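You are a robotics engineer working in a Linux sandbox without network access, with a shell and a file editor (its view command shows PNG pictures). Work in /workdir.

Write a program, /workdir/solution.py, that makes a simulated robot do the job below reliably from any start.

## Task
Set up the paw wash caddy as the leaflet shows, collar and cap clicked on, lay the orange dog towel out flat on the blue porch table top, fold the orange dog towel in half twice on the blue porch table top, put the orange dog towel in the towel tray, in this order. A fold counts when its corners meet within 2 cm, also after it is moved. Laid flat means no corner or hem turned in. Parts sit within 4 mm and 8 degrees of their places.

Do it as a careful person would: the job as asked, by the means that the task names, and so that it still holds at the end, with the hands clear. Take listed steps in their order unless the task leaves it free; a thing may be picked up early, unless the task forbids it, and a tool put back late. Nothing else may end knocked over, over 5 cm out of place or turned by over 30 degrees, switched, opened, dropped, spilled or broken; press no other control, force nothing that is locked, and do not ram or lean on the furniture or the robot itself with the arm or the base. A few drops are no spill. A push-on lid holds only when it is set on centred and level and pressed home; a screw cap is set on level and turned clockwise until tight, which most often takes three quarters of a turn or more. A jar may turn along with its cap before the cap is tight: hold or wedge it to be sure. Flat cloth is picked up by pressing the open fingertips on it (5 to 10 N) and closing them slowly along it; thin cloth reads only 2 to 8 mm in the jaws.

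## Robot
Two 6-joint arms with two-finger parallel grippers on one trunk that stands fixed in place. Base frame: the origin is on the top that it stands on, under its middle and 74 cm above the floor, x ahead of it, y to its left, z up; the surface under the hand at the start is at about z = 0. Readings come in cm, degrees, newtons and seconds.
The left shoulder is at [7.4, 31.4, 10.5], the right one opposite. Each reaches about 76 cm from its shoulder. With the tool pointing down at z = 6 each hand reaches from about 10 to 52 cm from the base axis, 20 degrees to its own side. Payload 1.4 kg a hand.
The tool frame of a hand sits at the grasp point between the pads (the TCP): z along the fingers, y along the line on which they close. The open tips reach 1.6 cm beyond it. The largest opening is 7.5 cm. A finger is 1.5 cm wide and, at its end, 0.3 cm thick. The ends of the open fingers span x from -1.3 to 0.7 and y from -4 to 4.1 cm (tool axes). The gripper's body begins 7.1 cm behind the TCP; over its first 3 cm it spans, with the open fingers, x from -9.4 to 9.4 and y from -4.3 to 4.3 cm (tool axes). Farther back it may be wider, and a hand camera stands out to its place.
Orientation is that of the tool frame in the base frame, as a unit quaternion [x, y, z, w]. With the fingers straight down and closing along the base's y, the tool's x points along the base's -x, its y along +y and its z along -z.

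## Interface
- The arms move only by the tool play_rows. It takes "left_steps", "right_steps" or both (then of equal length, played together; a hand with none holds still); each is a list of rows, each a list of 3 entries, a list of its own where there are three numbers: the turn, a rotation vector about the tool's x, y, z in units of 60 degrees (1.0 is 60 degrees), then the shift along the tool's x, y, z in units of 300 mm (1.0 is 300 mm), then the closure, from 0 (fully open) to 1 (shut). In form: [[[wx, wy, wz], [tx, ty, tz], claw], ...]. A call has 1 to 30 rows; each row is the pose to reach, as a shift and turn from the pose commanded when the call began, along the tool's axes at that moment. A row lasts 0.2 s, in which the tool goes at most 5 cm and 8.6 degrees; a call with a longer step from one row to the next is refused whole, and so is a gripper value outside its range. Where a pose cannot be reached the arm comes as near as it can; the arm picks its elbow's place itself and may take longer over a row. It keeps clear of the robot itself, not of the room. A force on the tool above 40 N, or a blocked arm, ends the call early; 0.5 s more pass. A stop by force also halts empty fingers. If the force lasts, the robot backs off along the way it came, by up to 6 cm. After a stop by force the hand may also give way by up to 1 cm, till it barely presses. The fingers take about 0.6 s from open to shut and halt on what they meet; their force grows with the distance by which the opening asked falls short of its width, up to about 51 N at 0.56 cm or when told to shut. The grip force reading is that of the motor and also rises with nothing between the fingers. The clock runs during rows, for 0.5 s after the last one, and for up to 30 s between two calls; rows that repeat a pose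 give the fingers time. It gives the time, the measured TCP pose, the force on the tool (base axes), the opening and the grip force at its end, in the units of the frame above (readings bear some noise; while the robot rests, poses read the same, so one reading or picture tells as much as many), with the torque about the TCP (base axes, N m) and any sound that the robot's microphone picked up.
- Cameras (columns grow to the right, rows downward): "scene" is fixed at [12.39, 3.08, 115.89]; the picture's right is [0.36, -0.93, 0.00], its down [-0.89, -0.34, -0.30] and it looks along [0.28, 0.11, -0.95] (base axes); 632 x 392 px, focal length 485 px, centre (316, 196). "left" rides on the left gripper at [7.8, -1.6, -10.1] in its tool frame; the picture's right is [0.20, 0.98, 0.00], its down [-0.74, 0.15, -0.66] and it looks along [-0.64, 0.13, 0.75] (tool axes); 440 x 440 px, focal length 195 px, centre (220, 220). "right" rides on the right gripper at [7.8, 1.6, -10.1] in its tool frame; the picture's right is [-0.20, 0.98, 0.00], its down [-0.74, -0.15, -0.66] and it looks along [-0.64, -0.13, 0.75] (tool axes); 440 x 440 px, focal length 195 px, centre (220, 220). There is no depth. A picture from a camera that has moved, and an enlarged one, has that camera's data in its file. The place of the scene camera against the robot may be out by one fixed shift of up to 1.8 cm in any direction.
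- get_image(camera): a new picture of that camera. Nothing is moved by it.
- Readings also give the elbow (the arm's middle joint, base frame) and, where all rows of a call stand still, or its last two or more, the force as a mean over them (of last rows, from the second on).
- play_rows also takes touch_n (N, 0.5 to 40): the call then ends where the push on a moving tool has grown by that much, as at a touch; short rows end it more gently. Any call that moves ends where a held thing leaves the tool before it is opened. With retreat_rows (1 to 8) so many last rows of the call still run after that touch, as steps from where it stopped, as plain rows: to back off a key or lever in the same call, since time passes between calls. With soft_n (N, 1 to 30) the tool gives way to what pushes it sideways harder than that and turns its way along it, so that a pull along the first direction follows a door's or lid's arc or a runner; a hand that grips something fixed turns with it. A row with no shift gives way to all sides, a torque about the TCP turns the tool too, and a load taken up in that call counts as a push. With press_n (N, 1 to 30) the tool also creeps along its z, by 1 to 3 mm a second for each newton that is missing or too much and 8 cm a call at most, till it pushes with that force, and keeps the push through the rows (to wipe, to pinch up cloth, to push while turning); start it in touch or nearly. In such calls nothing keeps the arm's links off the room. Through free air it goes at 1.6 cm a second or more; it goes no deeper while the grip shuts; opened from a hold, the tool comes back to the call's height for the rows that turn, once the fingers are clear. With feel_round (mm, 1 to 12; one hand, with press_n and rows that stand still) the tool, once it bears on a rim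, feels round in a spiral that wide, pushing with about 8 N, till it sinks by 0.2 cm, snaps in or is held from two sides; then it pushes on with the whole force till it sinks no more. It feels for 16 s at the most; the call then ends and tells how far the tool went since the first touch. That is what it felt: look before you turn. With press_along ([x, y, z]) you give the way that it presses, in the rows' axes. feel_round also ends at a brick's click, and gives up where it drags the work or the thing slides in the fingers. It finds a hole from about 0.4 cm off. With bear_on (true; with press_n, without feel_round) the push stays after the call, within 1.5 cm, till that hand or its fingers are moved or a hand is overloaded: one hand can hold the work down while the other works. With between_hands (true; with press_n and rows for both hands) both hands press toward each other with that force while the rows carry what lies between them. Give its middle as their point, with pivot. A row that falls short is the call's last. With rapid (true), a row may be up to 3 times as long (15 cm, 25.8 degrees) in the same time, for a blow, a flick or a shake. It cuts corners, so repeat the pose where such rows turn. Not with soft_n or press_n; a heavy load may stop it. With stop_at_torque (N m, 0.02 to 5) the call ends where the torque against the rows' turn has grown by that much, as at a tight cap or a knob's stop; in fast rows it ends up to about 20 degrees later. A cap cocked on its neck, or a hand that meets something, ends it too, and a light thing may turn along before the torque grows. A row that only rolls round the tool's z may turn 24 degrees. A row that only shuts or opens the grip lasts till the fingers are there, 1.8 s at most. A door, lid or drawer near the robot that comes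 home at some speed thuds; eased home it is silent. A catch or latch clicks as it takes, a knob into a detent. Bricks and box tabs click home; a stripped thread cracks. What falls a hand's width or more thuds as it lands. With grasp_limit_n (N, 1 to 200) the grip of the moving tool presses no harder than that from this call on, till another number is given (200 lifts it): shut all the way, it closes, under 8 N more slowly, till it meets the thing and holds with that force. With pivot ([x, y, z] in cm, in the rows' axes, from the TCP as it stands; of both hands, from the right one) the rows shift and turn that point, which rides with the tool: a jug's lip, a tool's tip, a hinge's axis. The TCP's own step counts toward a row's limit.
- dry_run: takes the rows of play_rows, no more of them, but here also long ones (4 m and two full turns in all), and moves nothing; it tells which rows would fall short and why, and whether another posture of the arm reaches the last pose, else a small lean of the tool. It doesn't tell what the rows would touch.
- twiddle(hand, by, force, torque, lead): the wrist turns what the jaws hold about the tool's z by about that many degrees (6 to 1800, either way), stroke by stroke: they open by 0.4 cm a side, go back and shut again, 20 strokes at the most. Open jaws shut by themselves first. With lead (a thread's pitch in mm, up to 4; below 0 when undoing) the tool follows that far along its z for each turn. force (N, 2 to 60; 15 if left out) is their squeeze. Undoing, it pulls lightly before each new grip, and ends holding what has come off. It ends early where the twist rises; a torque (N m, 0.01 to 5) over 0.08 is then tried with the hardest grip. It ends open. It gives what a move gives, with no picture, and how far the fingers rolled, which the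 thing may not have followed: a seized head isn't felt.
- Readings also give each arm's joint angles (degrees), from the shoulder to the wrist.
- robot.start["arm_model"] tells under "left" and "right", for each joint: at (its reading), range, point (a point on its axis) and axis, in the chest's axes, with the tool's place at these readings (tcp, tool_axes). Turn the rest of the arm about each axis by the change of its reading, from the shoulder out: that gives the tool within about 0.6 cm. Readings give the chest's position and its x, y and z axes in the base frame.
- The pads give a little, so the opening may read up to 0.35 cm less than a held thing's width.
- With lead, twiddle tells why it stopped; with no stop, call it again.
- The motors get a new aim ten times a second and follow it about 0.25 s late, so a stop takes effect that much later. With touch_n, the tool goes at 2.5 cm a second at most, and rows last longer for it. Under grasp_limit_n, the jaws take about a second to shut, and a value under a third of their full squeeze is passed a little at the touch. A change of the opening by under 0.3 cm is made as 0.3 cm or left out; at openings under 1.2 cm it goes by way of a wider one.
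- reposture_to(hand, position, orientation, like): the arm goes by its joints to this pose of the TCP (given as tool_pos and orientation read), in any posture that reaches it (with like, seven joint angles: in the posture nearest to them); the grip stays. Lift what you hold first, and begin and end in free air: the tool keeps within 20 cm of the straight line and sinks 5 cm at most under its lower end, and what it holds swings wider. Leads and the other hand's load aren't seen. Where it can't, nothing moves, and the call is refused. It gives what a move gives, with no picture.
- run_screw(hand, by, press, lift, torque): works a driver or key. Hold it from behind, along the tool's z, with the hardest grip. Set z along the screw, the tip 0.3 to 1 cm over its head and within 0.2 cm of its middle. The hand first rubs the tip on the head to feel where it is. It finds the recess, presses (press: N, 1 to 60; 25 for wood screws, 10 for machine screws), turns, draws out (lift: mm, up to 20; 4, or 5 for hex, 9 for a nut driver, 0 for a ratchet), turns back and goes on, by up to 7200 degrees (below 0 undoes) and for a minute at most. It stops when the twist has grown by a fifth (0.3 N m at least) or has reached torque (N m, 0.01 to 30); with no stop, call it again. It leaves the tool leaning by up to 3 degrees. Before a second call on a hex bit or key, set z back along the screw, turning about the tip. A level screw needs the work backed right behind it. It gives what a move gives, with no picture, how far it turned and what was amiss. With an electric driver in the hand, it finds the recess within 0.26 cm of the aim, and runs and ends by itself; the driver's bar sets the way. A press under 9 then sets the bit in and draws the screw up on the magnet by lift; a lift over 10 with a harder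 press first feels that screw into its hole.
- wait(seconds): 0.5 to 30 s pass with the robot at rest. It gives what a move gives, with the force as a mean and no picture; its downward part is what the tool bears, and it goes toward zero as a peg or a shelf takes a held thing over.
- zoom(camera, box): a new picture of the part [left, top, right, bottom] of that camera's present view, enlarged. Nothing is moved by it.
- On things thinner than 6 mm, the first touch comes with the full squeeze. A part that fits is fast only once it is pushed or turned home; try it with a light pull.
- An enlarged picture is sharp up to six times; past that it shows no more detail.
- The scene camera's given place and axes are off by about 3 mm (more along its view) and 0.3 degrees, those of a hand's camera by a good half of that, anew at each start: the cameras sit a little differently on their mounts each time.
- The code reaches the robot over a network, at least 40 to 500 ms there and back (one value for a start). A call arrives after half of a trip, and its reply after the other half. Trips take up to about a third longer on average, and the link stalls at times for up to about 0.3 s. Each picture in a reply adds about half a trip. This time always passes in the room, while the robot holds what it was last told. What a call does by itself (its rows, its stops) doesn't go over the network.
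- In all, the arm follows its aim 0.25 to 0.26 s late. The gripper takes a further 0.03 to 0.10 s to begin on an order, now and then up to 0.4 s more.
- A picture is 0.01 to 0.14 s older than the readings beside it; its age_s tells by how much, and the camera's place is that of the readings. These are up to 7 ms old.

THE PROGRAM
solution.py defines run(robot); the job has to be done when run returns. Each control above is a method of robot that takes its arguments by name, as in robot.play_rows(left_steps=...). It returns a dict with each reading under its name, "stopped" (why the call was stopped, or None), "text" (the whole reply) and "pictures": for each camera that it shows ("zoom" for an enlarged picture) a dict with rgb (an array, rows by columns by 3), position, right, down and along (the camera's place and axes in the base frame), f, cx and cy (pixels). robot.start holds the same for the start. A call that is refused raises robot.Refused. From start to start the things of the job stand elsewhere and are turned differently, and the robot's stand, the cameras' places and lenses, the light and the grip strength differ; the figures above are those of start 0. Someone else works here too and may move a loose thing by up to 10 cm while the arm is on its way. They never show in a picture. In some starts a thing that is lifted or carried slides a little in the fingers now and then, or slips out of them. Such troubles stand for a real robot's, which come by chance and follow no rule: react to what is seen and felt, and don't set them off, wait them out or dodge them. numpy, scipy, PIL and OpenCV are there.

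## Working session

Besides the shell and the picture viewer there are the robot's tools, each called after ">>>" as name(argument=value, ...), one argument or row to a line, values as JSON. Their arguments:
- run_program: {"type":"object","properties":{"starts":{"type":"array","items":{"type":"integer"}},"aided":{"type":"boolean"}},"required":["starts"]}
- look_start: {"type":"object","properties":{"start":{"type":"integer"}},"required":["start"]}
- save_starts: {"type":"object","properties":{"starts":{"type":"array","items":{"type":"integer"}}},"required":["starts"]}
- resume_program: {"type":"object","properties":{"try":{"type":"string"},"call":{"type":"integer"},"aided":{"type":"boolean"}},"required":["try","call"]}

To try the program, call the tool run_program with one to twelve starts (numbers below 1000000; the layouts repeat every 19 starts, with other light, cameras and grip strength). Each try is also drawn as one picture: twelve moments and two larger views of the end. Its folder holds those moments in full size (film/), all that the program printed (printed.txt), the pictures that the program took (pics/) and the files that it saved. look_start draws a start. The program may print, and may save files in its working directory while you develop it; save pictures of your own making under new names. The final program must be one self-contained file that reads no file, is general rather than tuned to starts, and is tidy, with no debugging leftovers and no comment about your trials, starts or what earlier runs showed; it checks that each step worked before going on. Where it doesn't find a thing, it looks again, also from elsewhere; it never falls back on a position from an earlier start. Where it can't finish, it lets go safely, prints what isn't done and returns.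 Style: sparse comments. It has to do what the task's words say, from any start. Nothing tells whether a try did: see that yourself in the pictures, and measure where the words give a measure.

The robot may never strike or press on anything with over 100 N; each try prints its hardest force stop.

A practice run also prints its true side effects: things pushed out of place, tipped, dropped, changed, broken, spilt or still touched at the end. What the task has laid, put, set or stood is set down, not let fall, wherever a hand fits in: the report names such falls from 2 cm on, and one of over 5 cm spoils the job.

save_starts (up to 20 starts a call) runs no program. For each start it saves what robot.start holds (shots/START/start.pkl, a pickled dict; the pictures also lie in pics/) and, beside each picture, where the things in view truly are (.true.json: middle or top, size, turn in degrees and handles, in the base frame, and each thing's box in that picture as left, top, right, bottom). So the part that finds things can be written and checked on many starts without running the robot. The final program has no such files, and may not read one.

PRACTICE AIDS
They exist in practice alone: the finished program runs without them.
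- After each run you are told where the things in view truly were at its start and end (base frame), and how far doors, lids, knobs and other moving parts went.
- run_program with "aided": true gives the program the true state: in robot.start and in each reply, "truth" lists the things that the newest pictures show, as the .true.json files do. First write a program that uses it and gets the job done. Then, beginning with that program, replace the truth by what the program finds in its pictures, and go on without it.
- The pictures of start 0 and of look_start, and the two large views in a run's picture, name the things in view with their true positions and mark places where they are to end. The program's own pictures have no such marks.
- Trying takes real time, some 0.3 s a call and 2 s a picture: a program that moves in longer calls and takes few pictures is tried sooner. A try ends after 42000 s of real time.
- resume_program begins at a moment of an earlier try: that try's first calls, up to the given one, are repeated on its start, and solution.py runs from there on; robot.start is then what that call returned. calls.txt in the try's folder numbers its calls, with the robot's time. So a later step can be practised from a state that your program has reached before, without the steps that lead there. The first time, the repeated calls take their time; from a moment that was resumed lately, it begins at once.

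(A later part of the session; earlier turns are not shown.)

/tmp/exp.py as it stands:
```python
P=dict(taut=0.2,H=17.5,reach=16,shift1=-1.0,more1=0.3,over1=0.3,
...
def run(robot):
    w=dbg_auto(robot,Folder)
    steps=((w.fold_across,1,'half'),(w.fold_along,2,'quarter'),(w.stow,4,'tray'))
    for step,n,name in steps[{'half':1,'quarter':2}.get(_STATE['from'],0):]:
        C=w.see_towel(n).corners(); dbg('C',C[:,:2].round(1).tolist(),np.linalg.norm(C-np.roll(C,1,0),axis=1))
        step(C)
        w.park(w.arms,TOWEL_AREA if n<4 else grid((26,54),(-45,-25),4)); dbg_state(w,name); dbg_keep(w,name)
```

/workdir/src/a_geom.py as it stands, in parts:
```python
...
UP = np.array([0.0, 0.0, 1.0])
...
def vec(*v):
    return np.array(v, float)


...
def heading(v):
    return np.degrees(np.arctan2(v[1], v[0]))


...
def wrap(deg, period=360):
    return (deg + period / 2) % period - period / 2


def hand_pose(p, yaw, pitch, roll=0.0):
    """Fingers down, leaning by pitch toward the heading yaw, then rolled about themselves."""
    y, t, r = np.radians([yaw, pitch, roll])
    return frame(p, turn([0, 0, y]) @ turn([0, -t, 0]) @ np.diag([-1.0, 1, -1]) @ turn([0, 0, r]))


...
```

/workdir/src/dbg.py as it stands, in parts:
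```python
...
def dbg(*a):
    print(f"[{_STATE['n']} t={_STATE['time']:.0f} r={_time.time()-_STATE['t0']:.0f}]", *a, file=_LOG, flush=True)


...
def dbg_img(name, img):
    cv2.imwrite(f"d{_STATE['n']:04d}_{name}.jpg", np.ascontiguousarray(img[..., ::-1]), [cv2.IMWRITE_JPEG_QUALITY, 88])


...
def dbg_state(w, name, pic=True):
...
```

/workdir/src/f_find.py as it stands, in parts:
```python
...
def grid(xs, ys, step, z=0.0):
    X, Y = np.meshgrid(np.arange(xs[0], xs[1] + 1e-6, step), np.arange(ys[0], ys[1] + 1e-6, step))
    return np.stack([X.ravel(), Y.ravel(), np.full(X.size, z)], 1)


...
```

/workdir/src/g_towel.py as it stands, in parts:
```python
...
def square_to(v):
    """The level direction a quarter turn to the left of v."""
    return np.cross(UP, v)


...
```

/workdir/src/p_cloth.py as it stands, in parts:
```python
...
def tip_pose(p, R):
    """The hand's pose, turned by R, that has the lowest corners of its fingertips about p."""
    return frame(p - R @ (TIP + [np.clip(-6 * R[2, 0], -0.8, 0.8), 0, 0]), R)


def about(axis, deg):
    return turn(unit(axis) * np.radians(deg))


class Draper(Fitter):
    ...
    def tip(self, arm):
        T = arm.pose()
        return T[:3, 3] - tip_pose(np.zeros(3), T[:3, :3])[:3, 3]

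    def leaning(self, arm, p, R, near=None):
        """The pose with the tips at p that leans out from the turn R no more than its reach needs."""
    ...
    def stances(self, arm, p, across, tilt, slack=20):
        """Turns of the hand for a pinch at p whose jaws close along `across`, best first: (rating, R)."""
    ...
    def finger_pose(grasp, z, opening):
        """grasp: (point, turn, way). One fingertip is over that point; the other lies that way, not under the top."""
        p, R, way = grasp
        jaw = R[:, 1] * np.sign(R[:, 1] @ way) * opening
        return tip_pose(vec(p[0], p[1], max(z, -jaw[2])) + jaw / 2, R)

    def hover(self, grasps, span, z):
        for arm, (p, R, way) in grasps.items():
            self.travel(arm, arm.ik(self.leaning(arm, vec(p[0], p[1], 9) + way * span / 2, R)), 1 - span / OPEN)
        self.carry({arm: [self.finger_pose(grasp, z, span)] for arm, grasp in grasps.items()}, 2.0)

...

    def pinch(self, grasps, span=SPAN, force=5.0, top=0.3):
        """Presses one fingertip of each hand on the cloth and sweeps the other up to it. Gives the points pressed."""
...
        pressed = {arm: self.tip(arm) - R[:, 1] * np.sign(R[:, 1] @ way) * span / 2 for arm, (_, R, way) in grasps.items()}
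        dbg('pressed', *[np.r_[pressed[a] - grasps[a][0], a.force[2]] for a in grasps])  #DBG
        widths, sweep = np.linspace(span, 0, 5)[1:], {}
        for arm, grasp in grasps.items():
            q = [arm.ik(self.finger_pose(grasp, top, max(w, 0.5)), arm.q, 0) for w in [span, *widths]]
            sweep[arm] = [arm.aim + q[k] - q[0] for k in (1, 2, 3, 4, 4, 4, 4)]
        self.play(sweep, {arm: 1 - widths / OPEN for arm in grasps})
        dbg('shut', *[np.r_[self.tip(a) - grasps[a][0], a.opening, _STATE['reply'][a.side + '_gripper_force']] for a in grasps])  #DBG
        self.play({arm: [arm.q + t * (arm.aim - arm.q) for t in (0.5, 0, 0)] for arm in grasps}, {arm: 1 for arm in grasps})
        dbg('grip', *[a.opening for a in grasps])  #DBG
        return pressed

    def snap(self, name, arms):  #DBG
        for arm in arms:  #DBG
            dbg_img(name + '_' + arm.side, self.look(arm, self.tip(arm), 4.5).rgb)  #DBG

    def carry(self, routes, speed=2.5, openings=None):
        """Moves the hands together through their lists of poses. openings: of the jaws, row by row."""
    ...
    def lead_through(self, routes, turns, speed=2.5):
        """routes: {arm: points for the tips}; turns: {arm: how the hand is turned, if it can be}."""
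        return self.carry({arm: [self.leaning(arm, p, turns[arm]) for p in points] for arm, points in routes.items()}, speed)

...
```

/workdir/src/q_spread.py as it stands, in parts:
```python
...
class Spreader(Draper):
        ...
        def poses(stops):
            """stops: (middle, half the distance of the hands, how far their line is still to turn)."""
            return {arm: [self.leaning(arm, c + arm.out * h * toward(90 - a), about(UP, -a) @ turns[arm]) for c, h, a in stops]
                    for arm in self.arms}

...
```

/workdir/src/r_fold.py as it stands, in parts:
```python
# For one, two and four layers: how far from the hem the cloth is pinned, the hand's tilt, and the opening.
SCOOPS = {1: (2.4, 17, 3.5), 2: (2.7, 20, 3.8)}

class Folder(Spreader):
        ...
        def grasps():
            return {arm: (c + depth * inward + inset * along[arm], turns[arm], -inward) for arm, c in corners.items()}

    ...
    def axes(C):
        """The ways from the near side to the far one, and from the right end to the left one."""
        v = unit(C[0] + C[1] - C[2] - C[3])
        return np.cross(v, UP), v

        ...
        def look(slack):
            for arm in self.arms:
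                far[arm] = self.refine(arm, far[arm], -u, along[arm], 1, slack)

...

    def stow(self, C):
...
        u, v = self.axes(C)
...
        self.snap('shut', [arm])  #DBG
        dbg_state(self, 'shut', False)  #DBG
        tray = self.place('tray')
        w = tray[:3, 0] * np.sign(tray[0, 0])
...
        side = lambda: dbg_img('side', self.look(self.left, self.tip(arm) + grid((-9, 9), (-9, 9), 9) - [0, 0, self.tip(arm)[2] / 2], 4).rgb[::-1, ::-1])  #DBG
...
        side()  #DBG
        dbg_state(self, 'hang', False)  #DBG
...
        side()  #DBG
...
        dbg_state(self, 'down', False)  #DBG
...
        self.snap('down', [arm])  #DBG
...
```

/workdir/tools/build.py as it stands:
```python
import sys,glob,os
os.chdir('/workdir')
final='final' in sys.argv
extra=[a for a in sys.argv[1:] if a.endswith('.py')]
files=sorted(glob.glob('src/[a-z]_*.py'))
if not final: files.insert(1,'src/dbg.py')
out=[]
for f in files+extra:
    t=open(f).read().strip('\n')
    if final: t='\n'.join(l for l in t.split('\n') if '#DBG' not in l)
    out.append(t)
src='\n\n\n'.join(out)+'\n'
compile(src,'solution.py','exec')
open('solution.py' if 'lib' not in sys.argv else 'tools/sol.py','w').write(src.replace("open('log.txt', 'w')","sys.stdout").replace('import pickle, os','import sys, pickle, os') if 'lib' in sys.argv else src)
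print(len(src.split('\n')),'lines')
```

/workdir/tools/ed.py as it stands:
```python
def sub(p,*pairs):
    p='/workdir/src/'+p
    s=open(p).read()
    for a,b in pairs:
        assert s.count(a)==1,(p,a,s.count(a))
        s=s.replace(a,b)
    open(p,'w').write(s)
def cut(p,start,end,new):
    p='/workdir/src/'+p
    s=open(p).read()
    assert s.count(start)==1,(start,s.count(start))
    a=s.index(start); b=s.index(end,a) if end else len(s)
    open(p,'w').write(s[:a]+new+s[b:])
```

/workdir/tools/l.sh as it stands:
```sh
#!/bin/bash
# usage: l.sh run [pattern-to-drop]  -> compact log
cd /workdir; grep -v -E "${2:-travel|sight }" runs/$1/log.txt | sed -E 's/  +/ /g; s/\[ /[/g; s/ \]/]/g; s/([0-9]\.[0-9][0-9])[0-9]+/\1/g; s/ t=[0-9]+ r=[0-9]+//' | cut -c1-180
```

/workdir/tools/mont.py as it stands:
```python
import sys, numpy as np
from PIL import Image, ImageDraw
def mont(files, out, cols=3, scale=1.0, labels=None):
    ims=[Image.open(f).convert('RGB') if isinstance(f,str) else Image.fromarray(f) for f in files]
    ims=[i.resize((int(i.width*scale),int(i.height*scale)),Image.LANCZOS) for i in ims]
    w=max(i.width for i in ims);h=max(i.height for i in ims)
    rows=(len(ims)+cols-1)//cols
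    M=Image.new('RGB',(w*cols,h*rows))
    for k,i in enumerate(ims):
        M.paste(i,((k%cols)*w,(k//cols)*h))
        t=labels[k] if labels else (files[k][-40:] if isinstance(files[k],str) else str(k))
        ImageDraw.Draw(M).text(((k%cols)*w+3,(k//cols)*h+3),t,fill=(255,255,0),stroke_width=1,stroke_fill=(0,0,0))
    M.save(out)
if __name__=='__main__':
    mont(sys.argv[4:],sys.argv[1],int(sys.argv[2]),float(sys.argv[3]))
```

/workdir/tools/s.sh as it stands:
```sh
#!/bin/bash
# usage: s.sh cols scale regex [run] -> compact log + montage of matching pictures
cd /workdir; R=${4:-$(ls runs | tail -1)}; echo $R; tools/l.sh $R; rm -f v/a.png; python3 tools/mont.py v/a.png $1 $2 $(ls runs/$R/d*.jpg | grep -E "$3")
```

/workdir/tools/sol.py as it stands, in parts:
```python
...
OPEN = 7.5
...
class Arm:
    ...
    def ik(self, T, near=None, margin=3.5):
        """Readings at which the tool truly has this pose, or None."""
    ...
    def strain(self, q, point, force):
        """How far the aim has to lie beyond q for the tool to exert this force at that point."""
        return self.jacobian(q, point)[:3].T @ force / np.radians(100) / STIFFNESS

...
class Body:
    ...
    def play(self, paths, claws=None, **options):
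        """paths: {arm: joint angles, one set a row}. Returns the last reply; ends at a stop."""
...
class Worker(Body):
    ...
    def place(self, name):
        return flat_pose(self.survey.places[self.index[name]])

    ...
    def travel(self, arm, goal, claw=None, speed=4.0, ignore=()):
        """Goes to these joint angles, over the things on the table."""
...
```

View /workdir/v/a.png

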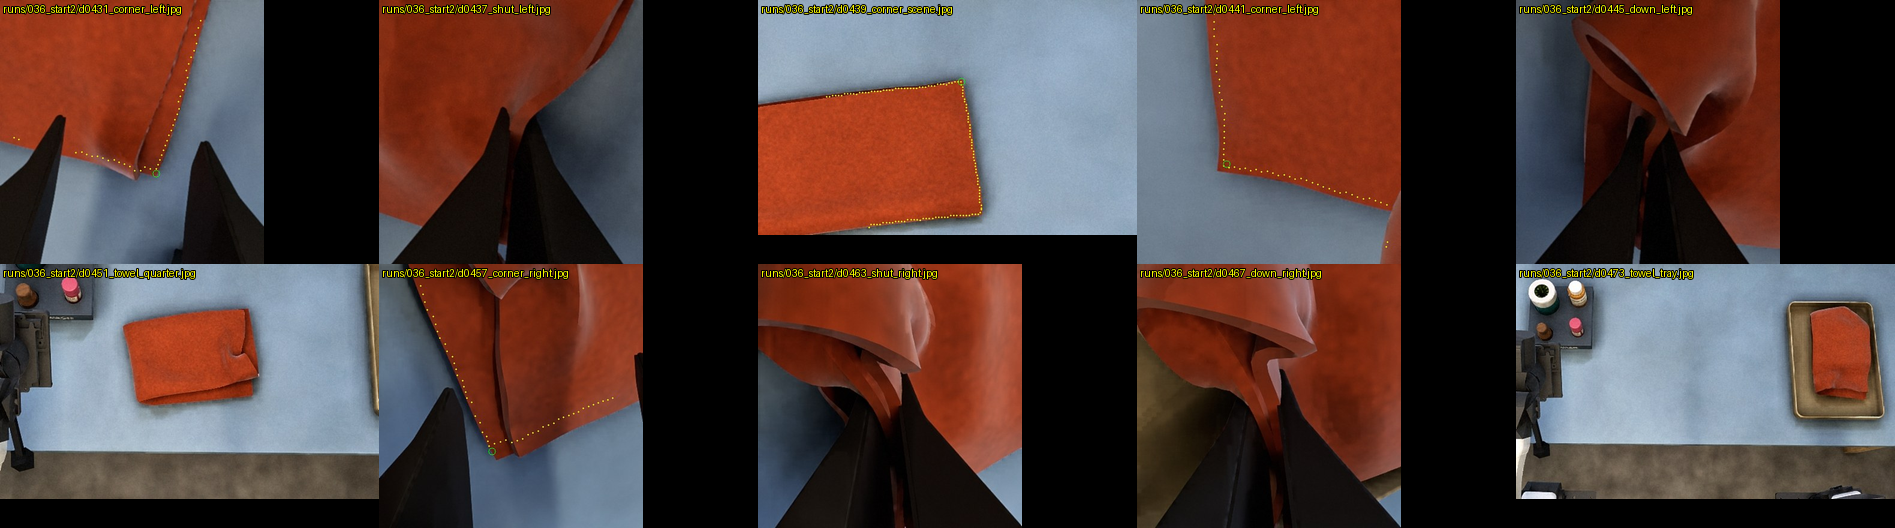

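```bash
cd /workdir
python3 - <<'EOF'
import sys; sys.path.insert(0,'tools')
from ed import *
cut('r_fold.py',"    def stow(",None,'''    def stow(self, C):
        """Pinches a ridge along the folded towel, turns it a quarter and sets it down in the tray."""
        arm, span = self.right, P['span3']
        u, v = self.axes(C)
        p = (C[2] + C[3]) / 2 + P['a3'] * v + P['b3'] * u
        R = max((o for o in self.stances(arm, p, u, 0, 0) if o[1][:, 0] @ v < 0), key=lambda o: o[0])[1]
        self.hover({arm: (p + span / 2 * u, R, -u)}, span, 4)
        self.press_on({arm: tip_pose(p + 1.7 * UP, R)}, P['f3'])
        dbg('pressed', self.tip(arm) - p, arm.force[2])  #DBG
        widths = np.r_[np.linspace(span, 0, 9)[1:], 0, 0]
        self.play({arm: [arm.aim] * len(widths)}, {arm: 1 - widths / OPEN})
        dbg('shut', self.tip(arm) - p, arm.opening, arm.force[2])  #DBG
        self.play({arm: [arm.q + t * (arm.aim - arm.q) for t in (0.5, 0, 0)]})
        self.snap('shut', [arm])  #DBG
        dbg_state(self, 'shut', False)  #DBG
        tray = self.place('tray')
        w = tray[:3, 0] * np.sign(tray[0, 0])
        goal = tray[:3, 3] * [1, 1, 0] + (P['a3'] - 10.8) * w - P['b3'] * square_to(w)
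        swing = wrap(heading(w) - heading(v))
        side = lambda: dbg_img('side', self.look(self.left, self.tip(arm) + grid((-9, 9), (-9, 9), 9) - [0, 0, self.tip(arm)[2] / 2], 4).rgb[::-1, ::-1])  #DBG
        self.travel(self.left, self.left.ik(hand_pose(vec(22, 14, 8), -35, 40)), 0.0)  #DBG
        self.lead_through({arm: [p + z * UP for z in (4, P['hang'])]}, {arm: R}, 1.5)
        side()  #DBG
        dbg_state(self, 'hang', False)  #DBG
        self.carry({arm: [self.leaning(arm, p + t * (goal - p) + P['hang'] * UP, about(UP, t * swing) @ R) for t in (0.25, 0.5, 0.75, 1)]}, 2.0)
        R = about(UP, swing) @ R
        self.lead_through({arm: [goal + 6 * UP]}, {arm: R}, 1.5)
        side()  #DBG
        self.press_on({arm: tip_pose(goal + 2.1 * UP, R)}, P['f4'])
        dbg('pressed', self.tip(arm) - goal, arm.force[2], arm.opening)  #DBG
        dbg_state(self, 'down', False)  #DBG
        widths = np.r_[np.linspace(1.5, span, 8), span]
        self.play({arm: [arm.aim] * len(widths)}, {arm: 1 - widths / OPEN})
        self.snap('down', [arm])  #DBG
        self.lead_through({arm: [self.tip(arm) + z * UP for z in (3, 9)]}, {arm: R}, 1.5)
''')
sub('r_fold.py',("2: (3.3, 17, 4.4), 4: (5.0, 25, 6.2)}","2: (2.7, 20, 3.8)}"))
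sub('p_cloth.py',('''        self.carry({arm: [self.finger_pose(grasp, top - 0.1, span)] for arm, grasp in grasps.items()}, 0.7)
        push = {arm: arm.strain(arm.q, self.tip(arm), -force * UP) for arm in grasps}
        self.play({arm: [arm.aim + t * push[arm] for t in (0.3, 0.6, 1)] for arm in grasps})
''','''        self.press_on({arm: self.finger_pose(grasp, top - 0.1, span) for arm, grasp in grasps.items()}, force)
'''),
('''    def pinch(self''','''    def press_on(self, poses, force):
        self.carry({arm: [T] for arm, T in poses.items()}, 0.7)
        push = {arm: arm.strain(arm.q, self.tip(arm), -force * UP) for arm in poses}
        self.play({arm: [arm.aim + t * push[arm] for t in (0.3, 0.6, 1)] for arm in poses})

    def pinch(self'''))
EOF
sed -i 's/over2=1.0/over2=0.5/; s/b3=5.0,hang=21,.*/a3=9,b3=0.5,span3=7.4,f3=9,f4=4,hang=13)/' /tmp/exp.py; python3 tools/build.py /tmp/exp.py
```

```text
2272 lines
```

>>> resume_program(
  try="035_start2",
  call=425,
  aided=true,
)

```text
start 2: the program ran to its end; ended at 748 s after 50 calls; force stops 0; side effects: none; picture: runs/037_start2/film.png
truly, at the start (base frame, cm): paw washer middle [25.9, 12.1, 4.1], turned 2.0 degrees; paw soap middle [31.5, 32.7, 5.0], turned 131.0 degrees; paw balm stick middle [37.3, 16.5, 3.8], turned 30.0 degrees; mud brush middle [45.9, 17.1, 3.5], turned 145.0 degrees; bristle liner middle [24.3, 31.6, 4.5], turned 85.0 degrees; splash collar middle [53.5, 45.2, 1.4], turned 125.0 degrees; balm cap middle [40.5, 58.3, 1.1], turned -74.0 degrees; orange dog towel middle [39.3, -4.0, 2.3], its own corners [[42.2, -6.6, 0.4], [51.3, -1.4, 0.3], [44.8, -5.9, 2.0], [25.8, -17.2, 1.2]], 27% lying open; blue porch table top top [57.5, 0.0, 0.0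], turned -180.0 degrees; tray top [40.0, -35.0, 0.4], turned -90.0 degrees; towel tray middle [40.0, -35.0, 1.5], turned -90.0 degrees; paw wash caddy middle [50.0, 29.5, 1.5], turned -90.0 degrees
truly, at the end (base frame, cm): paw washer middle [53.1, 32.8, 4.6], turned 42.0 degrees; paw soap middle [54.1, 25.2, 5.5], turned 119.0 degrees; paw balm stick middle [46.1, 25.2, 4.3], turned 47.0 degrees; mud brush middle [45.4, 33.0, 4.0], turned 167.0 degrees; bristle liner middle [53.0, 32.8, 5.4], turned 48.0 degrees; splash collar middle [53.1, 32.8, 8.9], turned 110.0 degrees; balm cap middle [46.1, 25.2, 7.5], turned -120.0 degrees; orange dog towel middle [38.6, -36.1, 1.9], its own corners [[29.3, -43.3, 2.2], [30.3, -42.9, 2.9], [30.2, -43.8, 0.7], [29.2, -42.7, 1.2]], 23% lying open; blue porch table top top [57.5, 0.0, 0.0], turned -180.0 degrees; tray top [40.0, -35.0, 0.4], turned -90.0 degrees; towel tray middle [40.0, -35.0, 1.5], turned -90.0 degrees; paw wash caddy middle [50.0, 29.5, 1.5], turned -90.0 degrees
```

```bash
cd /workdir; tools/s.sh 4 0.7 'quarter|half|tray|shut|down|side'
```

```text
037_start2
[425] resumed 035_start2/ck_half_425.pkl 0.0
[428] towel [[37.8, 18.6, 1.2], [37.8, 19.4, 0.3], [40.4, -21.6, 0.3], [40.2, -22.5, 1.4]] open 0.51 top 2.2
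[428] C [[25.4, 18.8], [38.0, 20.0], [40.4, -22.1], [26.8, -22.1]] [40.88 12.6 42.17 13.67]
[431] corner left [38. 19.97] [-0.4 -0.2] tip [33.04 18.88 6.32]
[434] pressed [-0.07 0.12 1.36 8.4]
[435] shut [-0.16 0.57 0.66 0.59 39.2]
[436] grip 0.47
[436] holds [2.58 4.87]
[437] TOWEL shut [[37.7, 18.3, 1.2], [37.0, 18.9, 1.1], [40.5, -21.5, 0.3], [40.3, -22.3, 1.3]] top 3.0
[439] corner None [41.61 -3.93] [-3.18 -1.5] tip None
[439] TOWEL drag [[37.4, 35.3, 3.8], [36.8, 35.8, 3.1], [38.5, -5.0, 0.3], [38.2, -5.9, 1.4]] top 4.3
[441] corner left [38.43 -5.43] [-0.06 -0.32] tip [32.92 8.72 14.53]
[443] placed [0.21 -0.23 -0.55]
[444] placed [0.12 -0.12 -0.36]
[445] TOWEL down [[39.1, -5.6, 3.1], [38.4, -4.3, 3.7], [38.5, -5.2, 0.3], [38.3, -6.0, 1.1]] top 5.2
[451] TOWEL quarter [[39.5, -5.5, 1.8], [39.0, -4.6, 2.4], [38.5, -4.8, 0.3], [38.3, -5.6, 0.9]] top 4.2
[451] A-B [0.5 -0.9] D-C [-0.2 -0.8] B-C [0.5 0.2] A-D [1.2 0.1] max 1.22
[454] towel [[39.5, -5.5, 1.8], [39.0, -4.6, 2.4], [38.5, -4.8, 0.3], [38.3, -5.6, 0.9]] open 0.27 top 4.2
[454] C [[25.3, 15.0], [38.9, 16.1], [39.5, -5.0], [24.9, -4.6]] [19.67 13.6 21.15 14.53]
[458] pressed [-0.24 0.04 1.32] 9.3
[459] shut [-0.16 0.05 1.29] 1.46 8.8
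[461] TOWEL shut [[38.8, -4.2, 1.7], [38.3, -3.0, 2.3], [38.1, -4.2, 0.3], [37.7, -4.9, 0.9]] top 5.2
[464] TOWEL hang [[35.5, -4.0, 7.5], [35.9, -3.3, 9.0], [34.2, -3.2, 5.1], [34.8, -4.3, 7.1]] top 16.1
[469] pressed [0.27 -0.09 2.25] 6.2 1.4
[469] TOWEL down [[30.6, -42.2, 2.0], [31.5, -41.6, 2.7], [31.3, -42.5, 0.7], [30.1, -41.4, 1.2]] top 5.7
[475] TOWEL tray [[29.3, -43.3, 2.2], [30.3, -42.9, 2.9], [30.2, -43.8, 0.7], [29.2, -42.7, 1.2]] top 4.5
[475] A-B [-1. -0.4] D-C [-1. 1.1] B-C [0.1 0.9] A-D [0.1 -0.6] max 1.49
```

View /workdir/v/a.png

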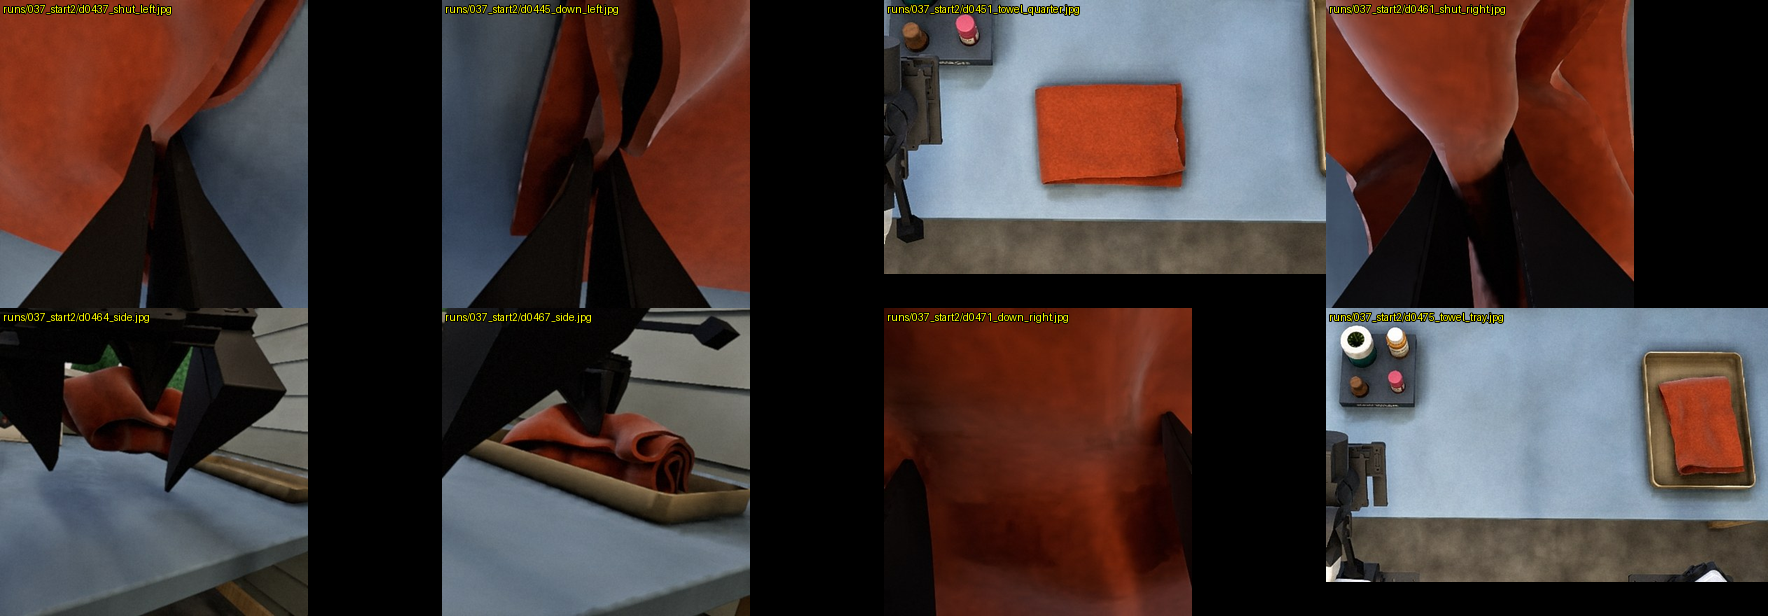

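```bash
cd /workdir && wc -l src/* && cat /tmp/exp.py
```

```text
   132 src/a_geom.py
   259 src/b_arm.py
    59 src/c_edges.py
   166 src/d_caddy.py
   154 src/dbg.py
   132 src/e_parts.py
   139 src/f_find.py
   121 src/g_towel.py
   244 src/m_job.py
   405 src/n_fit.py
   148 src/p_cloth.py
   113 src/q_spread.py
   163 src/r_fold.py
  2235 total
P=dict(taut=0.2,H=17.5,reach=16,shift1=-1.0,more1=0.3,over1=0.3,
       b2=4.8,end2=-4,over2=0.5,up2=[(33,6),(26,12.5),(18,15.5),(12,13)],down2=[(7,9.3),(3,5.3),(1,2.5)],
       a3=9,b3=0.5,span3=7.4,f3=9,f4=4,hang=13)
def run(robot):
    w=dbg_auto(robot,Folder)
    steps=((w.fold_across,1,'half'),(w.fold_along,2,'quarter'),(w.stow,4,'tray'))
    for step,n,name in steps[{'half':1,'quarter':2}.get(_STATE['from'],0):]:
        C=w.see_towel(n).corners(); dbg('C',C[:,:2].round(1).tolist(),np.linalg.norm(C-np.roll(C,1,0),axis=1))
        step(C)
        w.park(w.arms,TOWEL_AREA if n<4 else grid((26,54),(-45,-25),4)); dbg_state(w,name); dbg_keep(w,name)
```

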